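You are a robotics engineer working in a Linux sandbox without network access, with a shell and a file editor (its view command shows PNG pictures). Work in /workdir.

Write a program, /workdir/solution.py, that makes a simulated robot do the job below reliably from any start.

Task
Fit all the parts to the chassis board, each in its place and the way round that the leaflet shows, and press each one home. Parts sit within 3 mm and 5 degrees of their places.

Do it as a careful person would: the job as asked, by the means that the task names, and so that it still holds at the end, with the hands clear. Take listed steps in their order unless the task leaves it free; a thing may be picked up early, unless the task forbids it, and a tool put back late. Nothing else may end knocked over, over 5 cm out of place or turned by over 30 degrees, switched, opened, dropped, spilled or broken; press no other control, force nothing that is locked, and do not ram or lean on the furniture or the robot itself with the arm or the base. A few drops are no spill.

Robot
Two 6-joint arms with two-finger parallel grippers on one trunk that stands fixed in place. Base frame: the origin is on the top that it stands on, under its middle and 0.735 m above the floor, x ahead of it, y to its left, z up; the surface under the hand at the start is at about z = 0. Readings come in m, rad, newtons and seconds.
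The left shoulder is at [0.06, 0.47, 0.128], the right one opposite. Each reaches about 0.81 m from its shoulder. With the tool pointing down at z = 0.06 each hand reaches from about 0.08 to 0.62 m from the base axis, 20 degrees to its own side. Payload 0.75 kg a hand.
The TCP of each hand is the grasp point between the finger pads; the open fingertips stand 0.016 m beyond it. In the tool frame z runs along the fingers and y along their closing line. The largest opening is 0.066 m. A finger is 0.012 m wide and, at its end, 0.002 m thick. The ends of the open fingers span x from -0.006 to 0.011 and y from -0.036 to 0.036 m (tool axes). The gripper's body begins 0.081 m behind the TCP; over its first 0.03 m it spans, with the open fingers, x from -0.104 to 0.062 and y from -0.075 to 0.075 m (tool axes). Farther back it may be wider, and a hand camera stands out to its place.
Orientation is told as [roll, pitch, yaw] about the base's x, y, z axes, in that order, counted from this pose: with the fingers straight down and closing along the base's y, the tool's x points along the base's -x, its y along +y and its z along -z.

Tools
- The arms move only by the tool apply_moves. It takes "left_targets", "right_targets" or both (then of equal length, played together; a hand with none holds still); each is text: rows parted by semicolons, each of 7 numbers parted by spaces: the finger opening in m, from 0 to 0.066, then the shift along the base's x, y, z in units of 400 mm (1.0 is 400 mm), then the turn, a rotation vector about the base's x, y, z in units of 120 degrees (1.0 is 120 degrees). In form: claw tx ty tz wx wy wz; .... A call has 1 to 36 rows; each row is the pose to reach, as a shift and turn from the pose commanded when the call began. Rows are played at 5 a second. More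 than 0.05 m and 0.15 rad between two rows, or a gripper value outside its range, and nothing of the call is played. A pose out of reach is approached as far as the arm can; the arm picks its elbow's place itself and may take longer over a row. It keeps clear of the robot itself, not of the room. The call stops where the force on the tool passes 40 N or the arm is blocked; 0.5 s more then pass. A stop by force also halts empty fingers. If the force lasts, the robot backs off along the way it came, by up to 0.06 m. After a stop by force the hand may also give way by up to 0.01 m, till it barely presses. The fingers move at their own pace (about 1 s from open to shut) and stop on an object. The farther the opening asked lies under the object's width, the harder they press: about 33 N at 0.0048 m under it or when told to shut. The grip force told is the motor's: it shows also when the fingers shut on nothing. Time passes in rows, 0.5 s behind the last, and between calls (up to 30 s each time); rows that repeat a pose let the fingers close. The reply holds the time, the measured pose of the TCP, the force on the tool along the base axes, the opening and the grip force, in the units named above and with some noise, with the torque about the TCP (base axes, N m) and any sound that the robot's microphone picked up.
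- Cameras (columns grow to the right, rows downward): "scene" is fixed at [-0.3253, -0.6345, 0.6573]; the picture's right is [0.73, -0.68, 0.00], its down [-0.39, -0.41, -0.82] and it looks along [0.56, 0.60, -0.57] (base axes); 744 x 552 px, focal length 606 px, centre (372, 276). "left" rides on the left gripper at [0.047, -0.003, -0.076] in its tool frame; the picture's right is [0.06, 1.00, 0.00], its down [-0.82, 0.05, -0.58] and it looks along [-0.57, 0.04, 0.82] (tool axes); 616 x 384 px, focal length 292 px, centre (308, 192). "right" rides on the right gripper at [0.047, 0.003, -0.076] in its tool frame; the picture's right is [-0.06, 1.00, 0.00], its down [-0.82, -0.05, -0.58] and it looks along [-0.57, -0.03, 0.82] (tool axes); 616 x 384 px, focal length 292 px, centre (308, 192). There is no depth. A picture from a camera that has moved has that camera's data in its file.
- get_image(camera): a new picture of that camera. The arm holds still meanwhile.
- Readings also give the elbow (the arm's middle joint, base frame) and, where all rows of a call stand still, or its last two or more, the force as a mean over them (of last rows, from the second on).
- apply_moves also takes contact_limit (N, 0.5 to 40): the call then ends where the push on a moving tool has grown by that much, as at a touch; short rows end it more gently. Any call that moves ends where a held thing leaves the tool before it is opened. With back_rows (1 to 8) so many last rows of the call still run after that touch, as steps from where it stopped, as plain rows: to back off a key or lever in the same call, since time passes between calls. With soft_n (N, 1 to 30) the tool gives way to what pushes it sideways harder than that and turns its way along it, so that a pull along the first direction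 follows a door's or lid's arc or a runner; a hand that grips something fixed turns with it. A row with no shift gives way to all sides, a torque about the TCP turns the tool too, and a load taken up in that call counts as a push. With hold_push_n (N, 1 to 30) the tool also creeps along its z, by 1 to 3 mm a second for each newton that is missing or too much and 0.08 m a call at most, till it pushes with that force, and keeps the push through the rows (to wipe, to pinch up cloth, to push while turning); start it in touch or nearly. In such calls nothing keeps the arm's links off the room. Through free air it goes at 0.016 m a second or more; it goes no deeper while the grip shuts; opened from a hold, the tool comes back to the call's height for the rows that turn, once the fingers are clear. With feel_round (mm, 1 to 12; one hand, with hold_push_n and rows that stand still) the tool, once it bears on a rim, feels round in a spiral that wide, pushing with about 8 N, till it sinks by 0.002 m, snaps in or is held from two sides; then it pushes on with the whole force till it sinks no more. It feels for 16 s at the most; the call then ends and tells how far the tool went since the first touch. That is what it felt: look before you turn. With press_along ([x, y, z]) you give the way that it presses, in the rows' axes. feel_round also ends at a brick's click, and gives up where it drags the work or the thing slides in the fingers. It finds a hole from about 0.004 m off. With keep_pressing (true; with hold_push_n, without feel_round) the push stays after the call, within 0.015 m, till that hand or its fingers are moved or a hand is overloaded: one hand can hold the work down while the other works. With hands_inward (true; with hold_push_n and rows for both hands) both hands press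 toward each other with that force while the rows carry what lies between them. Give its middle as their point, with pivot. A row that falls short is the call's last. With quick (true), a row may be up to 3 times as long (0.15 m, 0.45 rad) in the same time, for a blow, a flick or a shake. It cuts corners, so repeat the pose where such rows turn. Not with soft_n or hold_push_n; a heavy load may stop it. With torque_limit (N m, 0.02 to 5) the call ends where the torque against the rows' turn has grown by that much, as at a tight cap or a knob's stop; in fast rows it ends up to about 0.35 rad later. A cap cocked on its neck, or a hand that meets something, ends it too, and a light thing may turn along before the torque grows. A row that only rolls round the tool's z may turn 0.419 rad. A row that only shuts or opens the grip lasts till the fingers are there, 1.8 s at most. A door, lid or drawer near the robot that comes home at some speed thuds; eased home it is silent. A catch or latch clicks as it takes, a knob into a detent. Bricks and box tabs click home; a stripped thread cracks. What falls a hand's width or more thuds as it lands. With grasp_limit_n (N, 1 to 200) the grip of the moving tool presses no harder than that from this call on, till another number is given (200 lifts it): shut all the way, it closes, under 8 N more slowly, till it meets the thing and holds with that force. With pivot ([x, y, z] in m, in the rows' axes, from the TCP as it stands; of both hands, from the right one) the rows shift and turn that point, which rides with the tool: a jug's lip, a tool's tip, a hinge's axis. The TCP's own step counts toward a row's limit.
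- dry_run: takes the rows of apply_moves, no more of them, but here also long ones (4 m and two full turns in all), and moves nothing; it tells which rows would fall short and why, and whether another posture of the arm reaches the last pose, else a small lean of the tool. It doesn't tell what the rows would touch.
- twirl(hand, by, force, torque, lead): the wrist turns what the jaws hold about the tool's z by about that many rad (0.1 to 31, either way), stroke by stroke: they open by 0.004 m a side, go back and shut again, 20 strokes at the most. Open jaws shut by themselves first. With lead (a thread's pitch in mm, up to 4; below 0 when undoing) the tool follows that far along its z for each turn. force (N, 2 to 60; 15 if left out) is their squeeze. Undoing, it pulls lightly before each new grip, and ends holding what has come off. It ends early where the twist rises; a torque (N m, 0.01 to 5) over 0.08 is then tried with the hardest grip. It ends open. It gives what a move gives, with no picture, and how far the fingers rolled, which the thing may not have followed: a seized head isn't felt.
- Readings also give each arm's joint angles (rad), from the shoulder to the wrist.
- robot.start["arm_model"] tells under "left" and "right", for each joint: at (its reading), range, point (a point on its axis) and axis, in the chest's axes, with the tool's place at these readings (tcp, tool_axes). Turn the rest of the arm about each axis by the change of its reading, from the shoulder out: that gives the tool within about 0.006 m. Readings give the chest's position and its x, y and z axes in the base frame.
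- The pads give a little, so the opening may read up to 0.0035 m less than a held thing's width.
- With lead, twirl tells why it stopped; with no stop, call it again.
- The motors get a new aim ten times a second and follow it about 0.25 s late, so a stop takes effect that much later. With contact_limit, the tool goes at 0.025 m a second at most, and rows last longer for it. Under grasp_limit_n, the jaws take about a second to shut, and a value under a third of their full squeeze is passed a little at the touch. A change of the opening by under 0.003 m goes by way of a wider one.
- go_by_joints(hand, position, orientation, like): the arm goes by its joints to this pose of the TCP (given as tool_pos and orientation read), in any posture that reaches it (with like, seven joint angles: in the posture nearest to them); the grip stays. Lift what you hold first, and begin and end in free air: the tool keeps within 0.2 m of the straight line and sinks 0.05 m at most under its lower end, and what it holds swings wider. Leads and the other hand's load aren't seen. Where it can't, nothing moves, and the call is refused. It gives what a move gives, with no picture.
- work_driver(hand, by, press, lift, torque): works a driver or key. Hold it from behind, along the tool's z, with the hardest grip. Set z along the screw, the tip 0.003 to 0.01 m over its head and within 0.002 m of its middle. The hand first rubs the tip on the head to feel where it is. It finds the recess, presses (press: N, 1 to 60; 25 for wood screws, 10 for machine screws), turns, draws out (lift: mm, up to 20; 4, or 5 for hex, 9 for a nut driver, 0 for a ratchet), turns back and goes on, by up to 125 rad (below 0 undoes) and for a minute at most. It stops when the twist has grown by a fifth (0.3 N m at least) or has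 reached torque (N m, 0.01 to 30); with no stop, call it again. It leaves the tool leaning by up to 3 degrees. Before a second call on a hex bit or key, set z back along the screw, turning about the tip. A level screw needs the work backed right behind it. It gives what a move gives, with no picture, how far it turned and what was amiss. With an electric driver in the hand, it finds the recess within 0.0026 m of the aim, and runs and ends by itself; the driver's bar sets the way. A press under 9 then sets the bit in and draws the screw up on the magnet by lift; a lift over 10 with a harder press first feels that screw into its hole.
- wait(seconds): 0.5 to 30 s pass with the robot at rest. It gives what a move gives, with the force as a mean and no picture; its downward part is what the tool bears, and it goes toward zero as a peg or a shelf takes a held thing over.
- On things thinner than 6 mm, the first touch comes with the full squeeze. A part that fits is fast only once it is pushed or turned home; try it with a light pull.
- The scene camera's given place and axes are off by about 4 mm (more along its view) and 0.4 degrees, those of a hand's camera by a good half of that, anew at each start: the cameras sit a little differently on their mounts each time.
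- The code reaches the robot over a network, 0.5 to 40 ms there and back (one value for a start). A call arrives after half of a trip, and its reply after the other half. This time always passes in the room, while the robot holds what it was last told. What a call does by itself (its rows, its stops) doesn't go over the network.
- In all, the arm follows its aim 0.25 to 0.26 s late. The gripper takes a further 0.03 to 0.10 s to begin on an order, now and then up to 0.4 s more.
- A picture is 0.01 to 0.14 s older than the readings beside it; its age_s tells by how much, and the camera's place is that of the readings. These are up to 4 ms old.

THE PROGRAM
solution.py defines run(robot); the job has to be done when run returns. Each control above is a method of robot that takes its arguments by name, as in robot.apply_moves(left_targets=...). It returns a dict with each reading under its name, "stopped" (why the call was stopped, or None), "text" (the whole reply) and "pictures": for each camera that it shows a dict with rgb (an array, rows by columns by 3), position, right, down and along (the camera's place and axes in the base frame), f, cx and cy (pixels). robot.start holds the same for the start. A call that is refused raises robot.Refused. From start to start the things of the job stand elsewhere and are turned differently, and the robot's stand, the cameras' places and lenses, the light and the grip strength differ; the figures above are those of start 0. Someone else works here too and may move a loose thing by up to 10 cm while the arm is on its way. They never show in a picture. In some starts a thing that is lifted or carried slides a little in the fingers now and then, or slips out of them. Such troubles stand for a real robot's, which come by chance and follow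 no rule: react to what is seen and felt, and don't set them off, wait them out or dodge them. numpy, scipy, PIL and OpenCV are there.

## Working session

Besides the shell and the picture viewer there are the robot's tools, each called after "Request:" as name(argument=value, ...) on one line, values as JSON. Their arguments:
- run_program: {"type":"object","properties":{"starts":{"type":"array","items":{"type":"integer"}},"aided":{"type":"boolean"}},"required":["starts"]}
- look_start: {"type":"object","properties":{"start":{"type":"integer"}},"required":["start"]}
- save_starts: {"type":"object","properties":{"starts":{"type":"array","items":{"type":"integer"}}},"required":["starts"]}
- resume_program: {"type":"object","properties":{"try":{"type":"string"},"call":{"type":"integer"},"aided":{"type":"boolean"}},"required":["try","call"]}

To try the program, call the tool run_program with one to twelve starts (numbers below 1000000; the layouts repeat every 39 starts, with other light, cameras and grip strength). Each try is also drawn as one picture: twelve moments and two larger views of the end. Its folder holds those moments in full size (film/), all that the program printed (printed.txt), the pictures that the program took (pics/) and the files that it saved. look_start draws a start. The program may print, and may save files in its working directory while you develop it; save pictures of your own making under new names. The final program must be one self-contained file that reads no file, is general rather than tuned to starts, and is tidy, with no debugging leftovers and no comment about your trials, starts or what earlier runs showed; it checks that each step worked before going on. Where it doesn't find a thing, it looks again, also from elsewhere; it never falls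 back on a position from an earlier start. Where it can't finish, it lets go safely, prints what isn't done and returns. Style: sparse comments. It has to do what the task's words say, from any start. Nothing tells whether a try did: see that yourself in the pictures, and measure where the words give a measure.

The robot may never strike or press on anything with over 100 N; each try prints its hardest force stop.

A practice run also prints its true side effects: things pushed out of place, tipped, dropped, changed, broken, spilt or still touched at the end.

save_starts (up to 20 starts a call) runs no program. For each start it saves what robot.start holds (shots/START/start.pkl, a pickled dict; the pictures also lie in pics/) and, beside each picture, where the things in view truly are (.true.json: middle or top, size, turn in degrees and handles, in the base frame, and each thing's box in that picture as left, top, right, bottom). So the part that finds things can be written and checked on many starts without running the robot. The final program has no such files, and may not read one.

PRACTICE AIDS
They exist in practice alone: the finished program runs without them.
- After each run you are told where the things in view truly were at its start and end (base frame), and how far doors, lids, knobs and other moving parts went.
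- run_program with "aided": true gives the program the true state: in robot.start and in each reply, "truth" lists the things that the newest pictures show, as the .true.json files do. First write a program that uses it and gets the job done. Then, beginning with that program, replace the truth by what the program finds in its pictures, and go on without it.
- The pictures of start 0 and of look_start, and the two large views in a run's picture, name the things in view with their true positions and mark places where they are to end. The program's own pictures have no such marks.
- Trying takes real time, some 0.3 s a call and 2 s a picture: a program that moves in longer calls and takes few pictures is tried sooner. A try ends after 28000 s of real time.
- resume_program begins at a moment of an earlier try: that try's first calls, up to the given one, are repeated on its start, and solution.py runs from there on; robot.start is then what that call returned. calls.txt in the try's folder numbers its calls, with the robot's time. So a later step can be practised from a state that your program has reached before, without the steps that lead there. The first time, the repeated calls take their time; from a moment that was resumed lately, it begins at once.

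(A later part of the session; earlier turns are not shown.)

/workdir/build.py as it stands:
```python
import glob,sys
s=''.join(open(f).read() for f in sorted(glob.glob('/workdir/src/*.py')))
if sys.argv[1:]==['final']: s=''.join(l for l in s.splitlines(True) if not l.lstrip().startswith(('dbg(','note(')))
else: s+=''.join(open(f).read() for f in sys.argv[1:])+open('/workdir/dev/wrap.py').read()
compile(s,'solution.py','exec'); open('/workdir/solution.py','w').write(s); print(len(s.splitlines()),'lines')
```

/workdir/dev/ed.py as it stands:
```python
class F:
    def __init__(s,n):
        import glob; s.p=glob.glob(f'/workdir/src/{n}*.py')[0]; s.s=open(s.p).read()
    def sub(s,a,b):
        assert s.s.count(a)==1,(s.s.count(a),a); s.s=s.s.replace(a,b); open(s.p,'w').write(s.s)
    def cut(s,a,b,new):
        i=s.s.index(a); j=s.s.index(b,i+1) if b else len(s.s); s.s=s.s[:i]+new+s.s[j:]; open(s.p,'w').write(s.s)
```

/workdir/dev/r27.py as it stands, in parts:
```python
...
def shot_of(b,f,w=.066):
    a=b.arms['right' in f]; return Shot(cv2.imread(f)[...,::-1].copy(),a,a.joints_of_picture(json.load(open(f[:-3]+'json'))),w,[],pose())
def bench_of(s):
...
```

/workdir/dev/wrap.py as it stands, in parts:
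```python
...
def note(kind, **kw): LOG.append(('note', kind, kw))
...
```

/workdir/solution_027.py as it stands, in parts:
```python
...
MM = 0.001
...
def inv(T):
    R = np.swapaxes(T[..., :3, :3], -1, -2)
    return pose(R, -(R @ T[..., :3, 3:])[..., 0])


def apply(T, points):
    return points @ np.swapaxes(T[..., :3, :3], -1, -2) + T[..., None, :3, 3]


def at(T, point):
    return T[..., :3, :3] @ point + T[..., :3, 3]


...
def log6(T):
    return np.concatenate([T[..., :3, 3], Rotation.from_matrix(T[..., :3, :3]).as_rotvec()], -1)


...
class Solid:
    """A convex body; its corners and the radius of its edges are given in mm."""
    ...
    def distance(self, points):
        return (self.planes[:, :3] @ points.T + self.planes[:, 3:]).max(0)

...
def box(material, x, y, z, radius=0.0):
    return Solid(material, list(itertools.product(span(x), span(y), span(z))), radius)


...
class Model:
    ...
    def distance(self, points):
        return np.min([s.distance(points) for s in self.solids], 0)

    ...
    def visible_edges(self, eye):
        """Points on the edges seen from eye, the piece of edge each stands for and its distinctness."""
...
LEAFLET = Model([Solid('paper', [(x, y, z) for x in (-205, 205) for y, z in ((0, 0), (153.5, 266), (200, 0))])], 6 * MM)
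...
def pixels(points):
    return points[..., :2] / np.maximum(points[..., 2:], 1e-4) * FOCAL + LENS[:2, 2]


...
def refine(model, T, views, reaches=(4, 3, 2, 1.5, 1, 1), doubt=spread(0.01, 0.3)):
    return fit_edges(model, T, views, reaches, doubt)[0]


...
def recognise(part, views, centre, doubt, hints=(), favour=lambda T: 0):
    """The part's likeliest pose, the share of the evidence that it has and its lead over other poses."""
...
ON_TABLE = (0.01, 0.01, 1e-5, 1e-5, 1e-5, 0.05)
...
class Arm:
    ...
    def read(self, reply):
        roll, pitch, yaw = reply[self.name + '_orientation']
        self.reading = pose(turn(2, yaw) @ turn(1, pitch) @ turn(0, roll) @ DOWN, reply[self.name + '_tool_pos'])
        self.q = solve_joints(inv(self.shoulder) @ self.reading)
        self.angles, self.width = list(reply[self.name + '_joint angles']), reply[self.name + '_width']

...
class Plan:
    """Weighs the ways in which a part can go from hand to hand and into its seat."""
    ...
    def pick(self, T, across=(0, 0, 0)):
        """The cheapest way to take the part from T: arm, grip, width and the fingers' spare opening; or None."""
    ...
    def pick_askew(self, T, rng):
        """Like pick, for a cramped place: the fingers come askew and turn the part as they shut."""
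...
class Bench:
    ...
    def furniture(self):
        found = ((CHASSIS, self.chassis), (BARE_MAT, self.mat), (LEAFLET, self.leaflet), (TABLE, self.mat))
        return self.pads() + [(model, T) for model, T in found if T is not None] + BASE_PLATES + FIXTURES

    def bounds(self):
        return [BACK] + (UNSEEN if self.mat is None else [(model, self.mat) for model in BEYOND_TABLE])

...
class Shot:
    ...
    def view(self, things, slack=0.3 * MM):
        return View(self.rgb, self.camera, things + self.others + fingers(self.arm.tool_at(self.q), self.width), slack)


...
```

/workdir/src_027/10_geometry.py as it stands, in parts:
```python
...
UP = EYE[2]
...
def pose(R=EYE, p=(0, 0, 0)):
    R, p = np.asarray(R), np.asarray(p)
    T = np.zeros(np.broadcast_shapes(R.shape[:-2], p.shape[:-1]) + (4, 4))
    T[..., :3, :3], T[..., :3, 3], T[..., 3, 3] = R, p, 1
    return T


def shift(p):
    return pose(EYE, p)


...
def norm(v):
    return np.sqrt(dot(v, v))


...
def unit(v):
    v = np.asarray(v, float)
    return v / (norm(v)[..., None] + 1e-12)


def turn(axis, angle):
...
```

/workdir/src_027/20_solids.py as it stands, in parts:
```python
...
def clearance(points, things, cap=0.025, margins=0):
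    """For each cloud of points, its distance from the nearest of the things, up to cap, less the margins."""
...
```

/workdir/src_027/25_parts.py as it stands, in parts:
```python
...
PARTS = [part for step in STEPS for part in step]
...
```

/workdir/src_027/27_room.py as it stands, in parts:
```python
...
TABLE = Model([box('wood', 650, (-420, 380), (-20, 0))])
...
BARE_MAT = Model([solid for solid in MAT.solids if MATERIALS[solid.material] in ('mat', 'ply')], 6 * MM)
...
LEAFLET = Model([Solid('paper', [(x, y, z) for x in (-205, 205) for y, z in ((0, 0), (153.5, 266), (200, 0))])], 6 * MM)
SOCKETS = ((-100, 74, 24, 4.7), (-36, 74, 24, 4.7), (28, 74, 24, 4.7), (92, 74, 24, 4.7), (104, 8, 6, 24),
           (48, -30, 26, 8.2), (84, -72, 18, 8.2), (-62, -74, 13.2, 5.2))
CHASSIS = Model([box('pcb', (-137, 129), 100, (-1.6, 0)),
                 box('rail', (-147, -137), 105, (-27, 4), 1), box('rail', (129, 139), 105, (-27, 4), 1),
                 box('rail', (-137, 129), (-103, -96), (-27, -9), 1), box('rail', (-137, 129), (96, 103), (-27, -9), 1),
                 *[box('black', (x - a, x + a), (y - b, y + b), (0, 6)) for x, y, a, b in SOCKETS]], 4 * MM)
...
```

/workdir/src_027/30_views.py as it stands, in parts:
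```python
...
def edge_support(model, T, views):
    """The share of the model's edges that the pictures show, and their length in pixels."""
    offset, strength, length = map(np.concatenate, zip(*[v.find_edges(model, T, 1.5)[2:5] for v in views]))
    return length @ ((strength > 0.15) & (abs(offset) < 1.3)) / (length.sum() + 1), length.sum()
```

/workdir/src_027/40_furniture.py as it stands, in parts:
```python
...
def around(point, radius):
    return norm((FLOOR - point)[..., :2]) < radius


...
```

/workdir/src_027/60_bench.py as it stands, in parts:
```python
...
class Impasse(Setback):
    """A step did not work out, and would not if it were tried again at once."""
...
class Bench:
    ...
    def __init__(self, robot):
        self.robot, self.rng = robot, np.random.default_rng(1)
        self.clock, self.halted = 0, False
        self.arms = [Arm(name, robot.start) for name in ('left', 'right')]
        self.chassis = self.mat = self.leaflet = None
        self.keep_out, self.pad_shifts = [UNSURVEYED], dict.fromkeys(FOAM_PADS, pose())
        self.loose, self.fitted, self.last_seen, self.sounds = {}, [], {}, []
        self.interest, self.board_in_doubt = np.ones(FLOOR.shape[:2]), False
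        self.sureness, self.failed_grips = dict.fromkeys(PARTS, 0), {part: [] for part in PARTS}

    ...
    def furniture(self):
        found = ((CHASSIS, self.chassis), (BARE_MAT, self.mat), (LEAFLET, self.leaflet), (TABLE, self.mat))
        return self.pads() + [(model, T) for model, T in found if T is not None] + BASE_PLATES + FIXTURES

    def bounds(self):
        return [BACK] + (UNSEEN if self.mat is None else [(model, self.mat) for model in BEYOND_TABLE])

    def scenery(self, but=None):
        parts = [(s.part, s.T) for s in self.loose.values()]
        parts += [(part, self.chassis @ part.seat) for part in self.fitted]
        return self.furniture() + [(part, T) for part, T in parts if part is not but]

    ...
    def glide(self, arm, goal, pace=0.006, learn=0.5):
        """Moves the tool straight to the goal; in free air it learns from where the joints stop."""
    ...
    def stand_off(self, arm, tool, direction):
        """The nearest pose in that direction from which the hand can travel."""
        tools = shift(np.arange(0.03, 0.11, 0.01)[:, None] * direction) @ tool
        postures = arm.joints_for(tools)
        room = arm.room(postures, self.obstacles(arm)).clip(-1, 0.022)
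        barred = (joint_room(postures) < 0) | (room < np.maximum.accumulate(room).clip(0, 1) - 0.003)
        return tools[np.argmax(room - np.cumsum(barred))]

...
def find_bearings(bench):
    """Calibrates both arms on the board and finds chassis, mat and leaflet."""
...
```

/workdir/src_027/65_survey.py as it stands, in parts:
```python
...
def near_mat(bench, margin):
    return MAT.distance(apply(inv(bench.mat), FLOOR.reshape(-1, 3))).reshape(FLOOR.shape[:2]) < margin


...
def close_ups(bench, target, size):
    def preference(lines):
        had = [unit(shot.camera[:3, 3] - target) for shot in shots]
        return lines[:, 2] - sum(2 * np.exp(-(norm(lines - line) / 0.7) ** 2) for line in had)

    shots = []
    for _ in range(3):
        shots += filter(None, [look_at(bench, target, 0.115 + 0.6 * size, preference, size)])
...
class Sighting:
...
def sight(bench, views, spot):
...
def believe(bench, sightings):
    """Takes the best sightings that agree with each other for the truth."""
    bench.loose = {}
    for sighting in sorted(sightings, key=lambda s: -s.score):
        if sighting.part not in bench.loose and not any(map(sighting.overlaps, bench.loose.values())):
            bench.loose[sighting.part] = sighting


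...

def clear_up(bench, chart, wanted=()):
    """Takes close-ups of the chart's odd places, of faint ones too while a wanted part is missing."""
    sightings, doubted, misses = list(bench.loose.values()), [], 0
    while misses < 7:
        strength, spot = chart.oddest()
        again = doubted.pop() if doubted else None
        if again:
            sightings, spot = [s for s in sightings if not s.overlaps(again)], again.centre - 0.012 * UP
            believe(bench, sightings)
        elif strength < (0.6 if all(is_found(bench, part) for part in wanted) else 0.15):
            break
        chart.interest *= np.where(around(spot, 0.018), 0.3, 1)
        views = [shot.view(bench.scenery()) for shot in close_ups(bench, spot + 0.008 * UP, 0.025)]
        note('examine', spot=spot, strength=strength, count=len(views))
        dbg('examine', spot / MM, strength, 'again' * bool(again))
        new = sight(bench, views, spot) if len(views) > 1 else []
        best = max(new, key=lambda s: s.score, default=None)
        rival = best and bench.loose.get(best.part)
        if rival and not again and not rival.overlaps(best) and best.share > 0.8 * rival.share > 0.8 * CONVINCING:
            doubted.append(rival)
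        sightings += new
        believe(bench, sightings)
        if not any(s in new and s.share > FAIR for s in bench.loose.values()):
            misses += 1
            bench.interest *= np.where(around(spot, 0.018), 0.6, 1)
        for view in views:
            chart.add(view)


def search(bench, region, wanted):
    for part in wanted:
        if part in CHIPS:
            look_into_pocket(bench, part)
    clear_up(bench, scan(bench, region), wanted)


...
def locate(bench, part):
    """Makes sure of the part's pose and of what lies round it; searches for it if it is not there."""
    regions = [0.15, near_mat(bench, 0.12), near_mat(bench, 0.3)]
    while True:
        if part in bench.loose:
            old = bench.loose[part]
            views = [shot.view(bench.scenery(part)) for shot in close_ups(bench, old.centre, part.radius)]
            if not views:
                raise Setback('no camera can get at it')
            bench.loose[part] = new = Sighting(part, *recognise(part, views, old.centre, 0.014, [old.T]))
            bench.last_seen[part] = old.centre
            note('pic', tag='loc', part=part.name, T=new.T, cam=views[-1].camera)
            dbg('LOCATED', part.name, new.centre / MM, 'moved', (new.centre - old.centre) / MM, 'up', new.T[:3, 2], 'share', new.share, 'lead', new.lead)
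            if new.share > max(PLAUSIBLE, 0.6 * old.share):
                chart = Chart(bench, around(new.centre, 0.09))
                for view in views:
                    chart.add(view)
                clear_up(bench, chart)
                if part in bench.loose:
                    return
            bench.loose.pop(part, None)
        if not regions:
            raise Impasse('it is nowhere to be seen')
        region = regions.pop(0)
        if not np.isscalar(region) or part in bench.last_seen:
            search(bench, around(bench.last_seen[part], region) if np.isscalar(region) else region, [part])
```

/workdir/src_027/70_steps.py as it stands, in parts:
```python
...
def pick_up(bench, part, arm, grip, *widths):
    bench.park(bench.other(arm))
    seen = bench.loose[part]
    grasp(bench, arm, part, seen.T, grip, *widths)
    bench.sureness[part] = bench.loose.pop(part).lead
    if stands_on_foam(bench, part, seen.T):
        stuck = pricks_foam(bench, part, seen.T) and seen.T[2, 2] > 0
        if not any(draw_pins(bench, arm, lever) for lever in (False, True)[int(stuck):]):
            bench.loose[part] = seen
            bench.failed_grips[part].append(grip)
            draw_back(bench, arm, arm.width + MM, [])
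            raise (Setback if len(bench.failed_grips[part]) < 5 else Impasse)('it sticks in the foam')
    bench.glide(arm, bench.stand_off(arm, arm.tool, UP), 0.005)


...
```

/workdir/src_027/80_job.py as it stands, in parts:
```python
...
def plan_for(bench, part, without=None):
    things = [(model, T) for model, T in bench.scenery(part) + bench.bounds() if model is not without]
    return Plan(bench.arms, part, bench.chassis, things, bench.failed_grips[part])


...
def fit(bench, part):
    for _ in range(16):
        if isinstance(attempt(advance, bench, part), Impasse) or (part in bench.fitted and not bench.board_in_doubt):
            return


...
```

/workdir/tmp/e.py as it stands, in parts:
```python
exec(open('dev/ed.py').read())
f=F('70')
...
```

View /workdir/tmp/m.png

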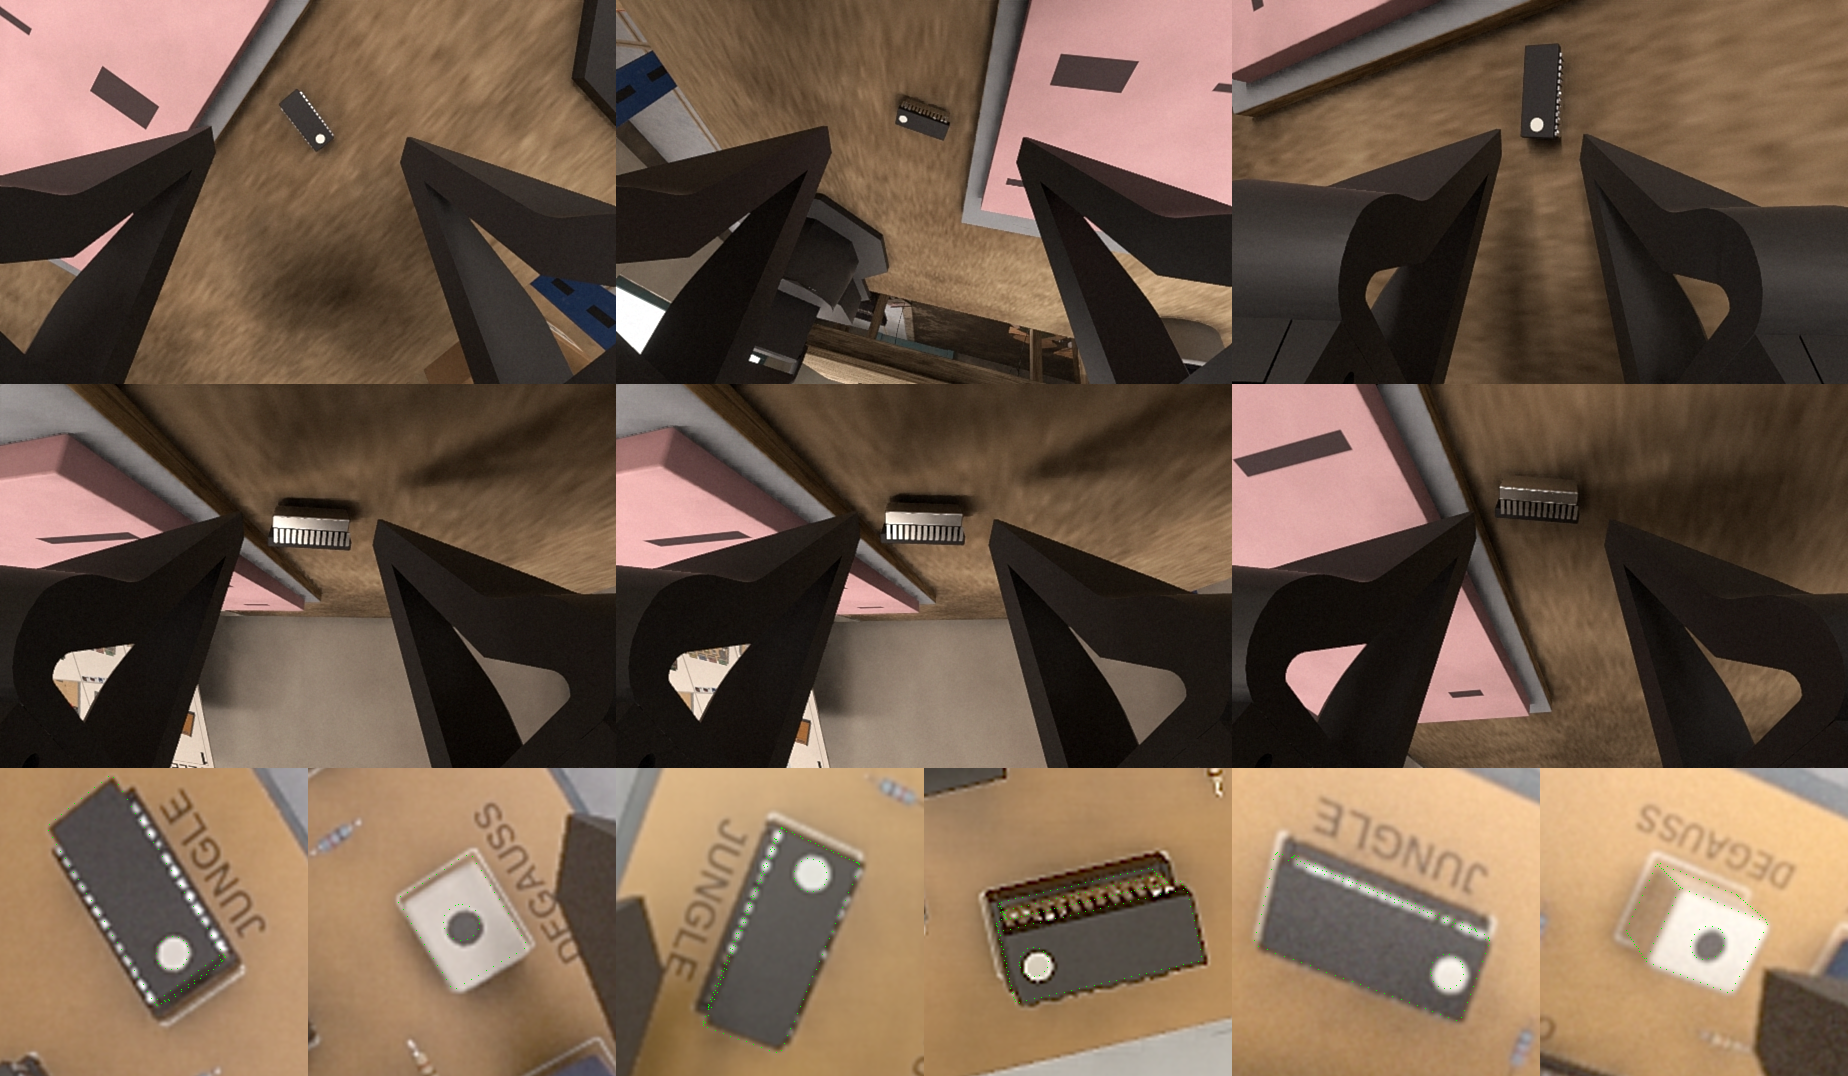

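```bash
cd /workdir; cat > dev/t42.py <<'E'
exec(open('/workdir/dev/r27.py').read())
def dbg(*a): print('   ',*a)
b=bench_of(128); p=PART['brown capacitor']
def hollow(t=4,f=2): return Model([Solid('paper',[(x,y+d,z) for x in (-205,205) for y,z in ((0,0),(153.5,266)) for d in (0,t)]),box('paper',205,(0,155),(0,f))],3*MM)
H=hollow(); th=[(H if m is LEAFLET else m,T) for m,T in b.furniture()]
S=[shot_of(b,f'/workdir/runs/027_start128/pics/{n}_left.png') for n in (1970,2090,2071,2043,1979,2094)]
V=[x.view(th) for x in S]
X,sh,ld=recognise(p,V,np.array([.568,.222,.012]),.016); L=inv(b.leaflet)@X
print(sh,ld,(at(L,p.body_centre)/MM).round(1),L[:3,2].round(2),'gap',H.solids[0].distance(apply(L,p.corners)).min()/MM)
L2=refine(H,b.leaflet,V,(6,4,3,2,1.5),ON_TABLE); print(log6(inv(b.leaflet)@L2)/MM)
T=[]
for v in V:
    c=pixels(at(inv(v.camera)@X,p.centre)); im=cv2.warpAffine(np.uint8(255*(v.rgb[...,::-1]/255)**.6),np.float32([[3,0,300-3*c[0]],[0,3,200-3*c[1]]]),(600,500),flags=cv2.INTER_CUBIC)
    for m,W,col in ((p,X,(0,255,0)),(H,b.leaflet,(0,0,255))):
        M=inv(v.camera)@W
        for q in (pixels(apply(M,m.visible_edges(inv(M)[:3,3])[0]))-c)*3+(300,200):
            if abs(q).max()<2000: cv2.circle(im,(int(q[0]),int(q[1])),1,col)
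    T.append(im)
cv2.imwrite('/workdir/tmp/m.png',np.vstack([np.hstack(T[k:k+3]) for k in (0,3)]))
pl=Plan(b.arms,p,b.chassis,th+b.bounds()); r=pl.pick(X)
if r: print((inv(b.leaflet)@X@inv(r[1])).round(3))
for _ in range(4): pl.pick_askew(X,b.rng)
pickle.dump(X,open('/workdir/tmp/cap128.pkl','wb'))
E
python3 dev/t42.py
```

```text
0.6856429886633718 0.990101100368804 [-198.    29.    14.5] [-0.64 -0.77  0.01] gap -1.6784125388715736
[-4.54  -1.507 -0.001  0.     0.    18.054]
    pick None 40 pad None spare None
    askew 0 3.192321343239284 [-0.017  0.077 -0.448] 37.67086630397233 19.98990587890148 [ 0.14  -0.328 -0.934]
    askew 0 3.2988635471522643 [-0.147  0.053 -0.427] 38.2331069901885 19.992833957076073 [ 0.214 -0.529 -0.821]
    askew 0 3.7481430843191865 [-0.001  0.085 -0.562] 39.61350526421856 19.992833957076073 [ 0.259 -0.346 -0.902]
    askew 0 3.4482401327320567 [ 0.184  0.06  -0.411] 38.76201688357922 19.992833957076073 [ 0.122 -0.477 -0.871]
```

View /workdir/tmp/m.png

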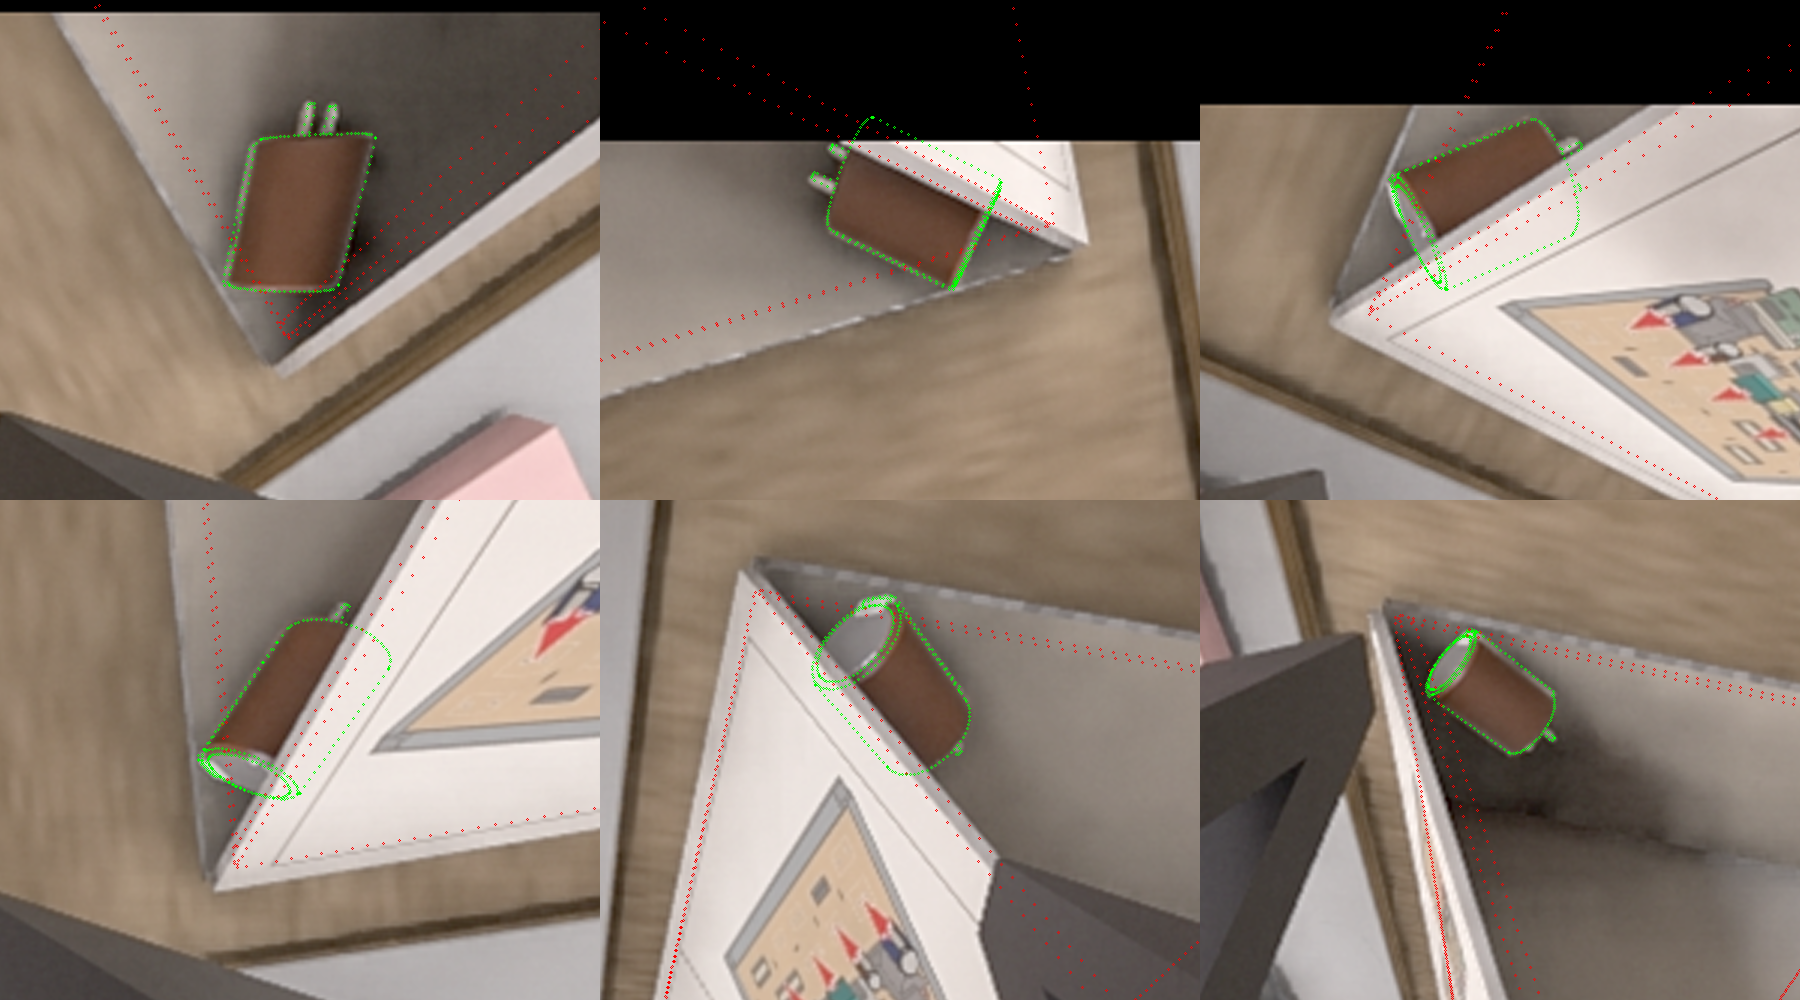

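```bash
cd /workdir && python3 - <<'E'
exec(open('dev/ed.py').read())
F('27').sub("SOCKETS = (","""SHEET = Solid('paper', [(x, y + back, z) for x in (-210, 210) for y, z in ((0, 0), (153.5, 266)) for back in (0, 4.5)])
OPEN_LEAFLET = Model([SHEET, box('paper', 210, (4, 155), (0, 4))], 4 * MM)
SOCKETS = (""")
f=F('60')
f.sub("self.chassis = self.mat = self.leaflet = None","self.chassis = self.mat = self.leaflet = self.open_leaflet = None")
f.sub("""        found = ((CHASSIS, self.chassis), (BARE_MAT, self.mat), (LEAFLET, self.leaflet), (TABLE, self.mat))
""","""        leaflet = (LEAFLET, self.leaflet) if self.open_leaflet is None else (OPEN_LEAFLET, self.open_leaflet)
        found = ((CHASSIS, self.chassis), (BARE_MAT, self.mat), leaflet, (TABLE, self.mat))
""")
f.sub("""    def bounds(self):
""",'''    def way_out(self, point):
        """The shift that takes a thing from under the leaflet out by the nearer end; zero for a thing elsewhere."""
        x, y, z = at(inv(self.leaflet), point)
        if self.open_leaflet is None or y < 0.6 * z or abs(x) > 0.23:
            return np.zeros(3)
        return self.leaflet[:3, :3] @ (0.25 * np.sign(x) - x, 0.007, 0.005)

    def bounds(self):
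''')
f=F('65')
f.sub("        return lines[:, 2] - sum(2 * np.exp(-(norm(lines - line) / 0.7) ** 2) for line in had)\n\n    shots = []\n",
"        return lines @ best_line - sum(2 * np.exp(-(norm(lines - line) / 0.7) ** 2) for line in had)\n\n    shots, best_line = [], UP + 3 * unit(bench.way_out(target))\n")
f.sub("def clear_up(bench, chart",'''def look_under_leaflet(bench, part):
    """The leaflet counts as solid, except while a part is sought in or fetched from one of its open ends."""
    for side in (-1, 1):
        bench.open_leaflet, spot = bench.leaflet, at(bench.leaflet, np.array((195 * side, 40, 9)) * MM)
        shots = close_ups(bench, spot + 0.008 * UP, 0.025)
        if len(shots) < 2:
            continue
        views, doubt = [shot.view(bench.scenery()) for shot in shots], (*ON_TABLE[:5], 0.001)
        fits = [refine(OPEN_LEAFLET, bench.leaflet, views, (18, 12, 8, 5, 3, 2, 1.5)[k:], doubt) for k in range(4)]
        bench.open_leaflet = max(fits, key=lambda T: edge_support(OPEN_LEAFLET, T, views)[0])
        dbg('under', (inv(bench.leaflet) @ bench.open_leaflet)[:3, 3] / MM, [edge_support(OPEN_LEAFLET, T, views)[0] for T in fits])
        sightings = sight(bench, [shot.view(bench.scenery()) for shot in shots], spot)
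        believe(bench, [*bench.loose.values(), *(s for s in sightings if s.part is part and s.sure)])
        if part in bench.loose:
            return
    bench.open_leaflet = None


def clear_up(bench, chart''')
f.sub("""    regions = [0.15, near_mat(bench, 0.12), near_mat(bench, 0.3)]
""","""    searches = [lambda: part in bench.last_seen and search(bench, around(bench.last_seen[part], 0.15), [part]),
                lambda: search(bench, near_mat(bench, 0.12), [part]),
                lambda: look_under_leaflet(bench, part),
                lambda: search(bench, near_mat(bench, 0.3), [part])]
""")
f.cut("        if not regions:",None,"""        if not searches:
            raise Impasse('it is nowhere to be seen')
        searches.pop(0)()
""")
F('70').sub("""    bench.glide(arm, bench.stand_off(arm, arm.tool, UP), 0.005)
""","""    if bench.way_out(seen.centre).any():
        bench.glide(arm, shift(bench.way_out(seen.centre)) @ arm.tool, 0.004, 0)
        bench.open_leaflet = None
    bench.glide(arm, bench.stand_off(arm, arm.tool, UP), 0.005)
""")
E
cat > dev/t42.py <<'E'
exec(open('/workdir/dev/r27.py').read())
def dbg(*a): print('   ',*a)
b=bench_of(128); p=PART['brown capacitor']; b.fitted=PARTS[:10]
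for ns in ((1970,1979,2094),(2043,2090,2094)):
    S=[shot_of(b,f'/workdir/runs/027_start128/pics/{n}_left.png') for n in ns]; b.loose={}
    def close_ups(*a): return S
    t=time.time(); look_under_leaflet(b,p); print(time.time()-t,b.loose)
    if p in b.loose:
        X=b.loose[p].T; print('gap',clearance(apply(X,p.corners),[(OPEN_LEAFLET,b.open_leaflet)]),SHEET.distance(apply(inv(b.open_leaflet)@X,p.corners)).min(),b.way_out(b.loose[p].centre))
        pl=plan_for(b,p); r=pl.pick(X)
        if r: print((inv(b.leaflet)@X@inv(r[1])).round(3))
        for _ in range(2): pl.pick_askew(X,b.rng)
E
python3 dev/t42.py; cat > dev/x6.py <<'E'

TIME_ALLOWED = 520
def assemble(b):
    find_bearings(b); note('cal', e=[a.errors for a in b.arms], ch=b.chassis, mat=b.mat, leaflet=b.leaflet)
    P={p.name:p for p in PARTS}; fly,cap=P['flyback transformer'],P['brown capacitor']
    c=np.array([0.553, 0.288, 0.018]); V=[s.view(b.scenery()) for s in close_ups(b,c,.03)]
    b.loose[fly]=Sighting(fly,*recognise(fly,V,c,.016))
    for n,xy in (('green card',(.462,.31)),('blue card',(.298,.38)),('red card',(.38,-.18)),('yellow card',(.462,-.18))): b.loose[P[n]]=Sighting(P[n],pose(turn(2,-np.pi/2),(*xy,.024)),.7,1)
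    fit(b,fly); look_under_leaflet(b,cap)
    if cap in b.loose: fit(b,cap)
    print('FITTED',[p.name for p in b.fitted])
E
python3 build.py dev/x6.py
```

```text
    under [-1.634 -8.388  0.   ] [np.float64(0.7298865881903083), np.float64(0.5065164289361324), np.float64(0.6270787545577764), np.float64(0.6272584015303673)]
       sight [('brown capacitor', 0.77), ('long chip', 0.32), ('mains choke', 0.21), ('short chip', 0.3), ('fuse carrier', 0.06), ('thermistor', 0.08)]
4.849209785461426 {<__main__.Part object at 0x7f0f25679d60>: <__main__.Sighting object at 0x7f0f250f52b0>}
gap -0.0003393305830845443 0.004710607675847228 [0.007 0.054 0.005]
    pick None 40 pad None spare None
    askew 0 6.073408453029011 [-0.192 -0.133 -0.667] 45.43342003060516 19.992833957076073 [ 0.033 -0.463 -0.886]
    askew 0 7.943352548414091 [ 0.279 -0.061 -0.613] 45.54474315225093 19.95616964995861 [ 0.015 -0.321 -0.947]
    under [-1.851 -8.079  0.   ] [np.float64(0.7118989207570734), np.float64(0.7088364106339767), np.float64(0.5710901953788589), np.float64(0.6148375101319525)]
       sight [('brown capacitor', 0.78), ('long chip', 0.24), ('short chip', 0.31), ('mains choke', 0.31), ('fuse carrier', 0.1), ('thermistor', 0.14)]
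2.604506492614746 {<__main__.Part object at 0x7f0f25679d60>: <__main__.Sighting object at 0x7f0f251ca9c0>}
gap -0.00025861897608583104 0.004326939565297806 [0.007 0.054 0.005]
    pick None 40 pad None spare None
    askew 0 7.39002915565303 [ 0.202 -0.072 -0.148] 38.99676961405882 32.6 [-0.242 -0.568 -0.787]
    askew 0 6.429700384221409 [-0.225 -0.015 -0.527] 42.499654400448954 19.992833957076073 [ 0.07  -0.532 -0.844]
2492 lines
```

```bash
cd /workdir; ls; cat dev/x6.py; cat dev/d.sh; diff -r src src_027
```

```text
build.py
dev
mont.py
pics
runs
shots
solution.py
solution_027.py
src
src_015
src_018
src_024
src_027
start0
survey.py
tmp

TIME_ALLOWED = 520
def assemble(b):
    find_bearings(b); note('cal', e=[a.errors for a in b.arms], ch=b.chassis, mat=b.mat, leaflet=b.leaflet)
    P={p.name:p for p in PARTS}; fly,cap=P['flyback transformer'],P['brown capacitor']
    c=np.array([0.553, 0.288, 0.018]); V=[s.view(b.scenery()) for s in close_ups(b,c,.03)]
    b.loose[fly]=Sighting(fly,*recognise(fly,V,c,.016))
    for n,xy in (('green card',(.462,.31)),('blue card',(.298,.38)),('red card',(.38,-.18)),('yellow card',(.462,-.18))): b.loose[P[n]]=Sighting(P[n],pose(turn(2,-np.pi/2),(*xy,.024)),.7,1)
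    fit(b,fly); look_under_leaflet(b,cap)
    if cap in b.loose: fit(b,cap)
    print('FITTED',[p.name for p in b.fitted])
#!/bin/bash
# d.sh RUN [from to]
awk -v a=${2:-0} -v b=${3:-99999} '{n=substr($1,2)+0} /^\[/ && n>=a && n<=b' runs/$1/dbg.txt | grep -v "] settled [0-9]\|meeting\|it sank\|sight\|examine\|slides\|scan" | sed 's/squint.*//; s/np.float64//g; s/  */ /g; s/\[ /[/g' | cut -c1-140
diff -r src/27_room.py src_027/27_room.py
37,38d36
< SHEET = Solid('paper', [(x, y + back, z) for x in (-210, 210) for y, z in ((0, 0), (153.5, 266)) for back in (0, 4.5)])
< OPEN_LEAFLET = Model([SHEET, box('paper', 210, (4, 155), (0, 4))], 4 * MM)
diff -r src/60_bench.py src_027/60_bench.py
33c33
<         self.chassis = self.mat = self.leaflet = self.open_leaflet = None
---
>         self.chassis = self.mat = self.leaflet = None
49,50c49
<         leaflet = (LEAFLET, self.leaflet) if self.open_leaflet is None else (OPEN_LEAFLET, self.open_leaflet)
<         found = ((CHASSIS, self.chassis), (BARE_MAT, self.mat), leaflet, (TABLE, self.mat))
---
>         found = ((CHASSIS, self.chassis), (BARE_MAT, self.mat), (LEAFLET, self.leaflet), (TABLE, self.mat))
52,58d50
< 
<     def way_out(self, point):
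<         """The shift that takes a thing from under the leaflet out by the nearer end; zero for a thing elsewhere."""
<         x, y, z = at(inv(self.leaflet), point)
<         if self.open_leaflet is None or y < 0.6 * z or abs(x) > 0.23:
<             return np.zeros(3)
<         return self.leaflet[:3, :3] @ (0.25 * np.sign(x) - x, 0.007, 0.005)
diff -r src/65_survey.py src_027/65_survey.py
63c63
<         return lines @ best_line - sum(2 * np.exp(-(norm(lines - line) / 0.7) ** 2) for line in had)
---
>         return lines[:, 2] - sum(2 * np.exp(-(norm(lines - line) / 0.7) ** 2) for line in had)
65c65
<     shots, best_line = [], UP + 3 * unit(bench.way_out(target))
---
>     shots = []
172,189d171
< def look_under_leaflet(bench, part):
<     """The leaflet counts as solid, except while a part is sought in or fetched from one of its open ends."""
<     for side in (-1, 1):
<         bench.open_leaflet, spot = bench.leaflet, at(bench.leaflet, np.array((195 * side, 40, 9)) * MM)
<         shots = close_ups(bench, spot + 0.008 * UP, 0.025)
<         if len(shots) < 2:
<             continue
<         views, doubt = [shot.view(bench.scenery()) for shot in shots], (*ON_TABLE[:5], 0.001)
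<         fits = [refine(OPEN_LEAFLET, bench.leaflet, views, (18, 12, 8, 5, 3, 2, 1.5)[k:], doubt) for k in range(4)]
<         bench.open_leaflet = max(fits, key=lambda T: edge_support(OPEN_LEAFLET, T, views)[0])
<         dbg('under', (inv(bench.leaflet) @ bench.open_leaflet)[:3, 3] / MM, [edge_support(OPEN_LEAFLET, T, views)[0] for T in fits])
<         sightings = sight(bench, [shot.view(bench.scenery()) for shot in shots], spot)
<         believe(bench, [*bench.loose.values(), *(s for s in sightings if s.part is part and s.sure)])
<         if part in bench.loose:
<             return
<     bench.open_leaflet = None
< 
< 
235,238c217
<     searches = [lambda: part in bench.last_seen and search(bench, around(bench.last_seen[part], 0.15), [part]),
<                 lambda: search(bench, near_mat(bench, 0.12), [part]),
<                 lambda: look_under_leaflet(bench, part),
<                 lambda: search(bench, near_mat(bench, 0.3), [part])]
---
>     regions = [0.15, near_mat(bench, 0.12), near_mat(bench, 0.3)]
257c236
<         if not searches:
---
>         if not regions:
259c238,240
<         searches.pop(0)()
---
>         region = regions.pop(0)
>         if not np.isscalar(region) or part in bench.last_seen:
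>             search(bench, around(bench.last_seen[part], region) if np.isscalar(region) else region, [part])
diff -r src/70_steps.py src_027/70_steps.py
117,119d116
<     if bench.way_out(seen.centre).any():
<         bench.glide(arm, shift(bench.way_out(seen.centre)) @ arm.tool, 0.004, 0)
<         bench.open_leaflet = None
```

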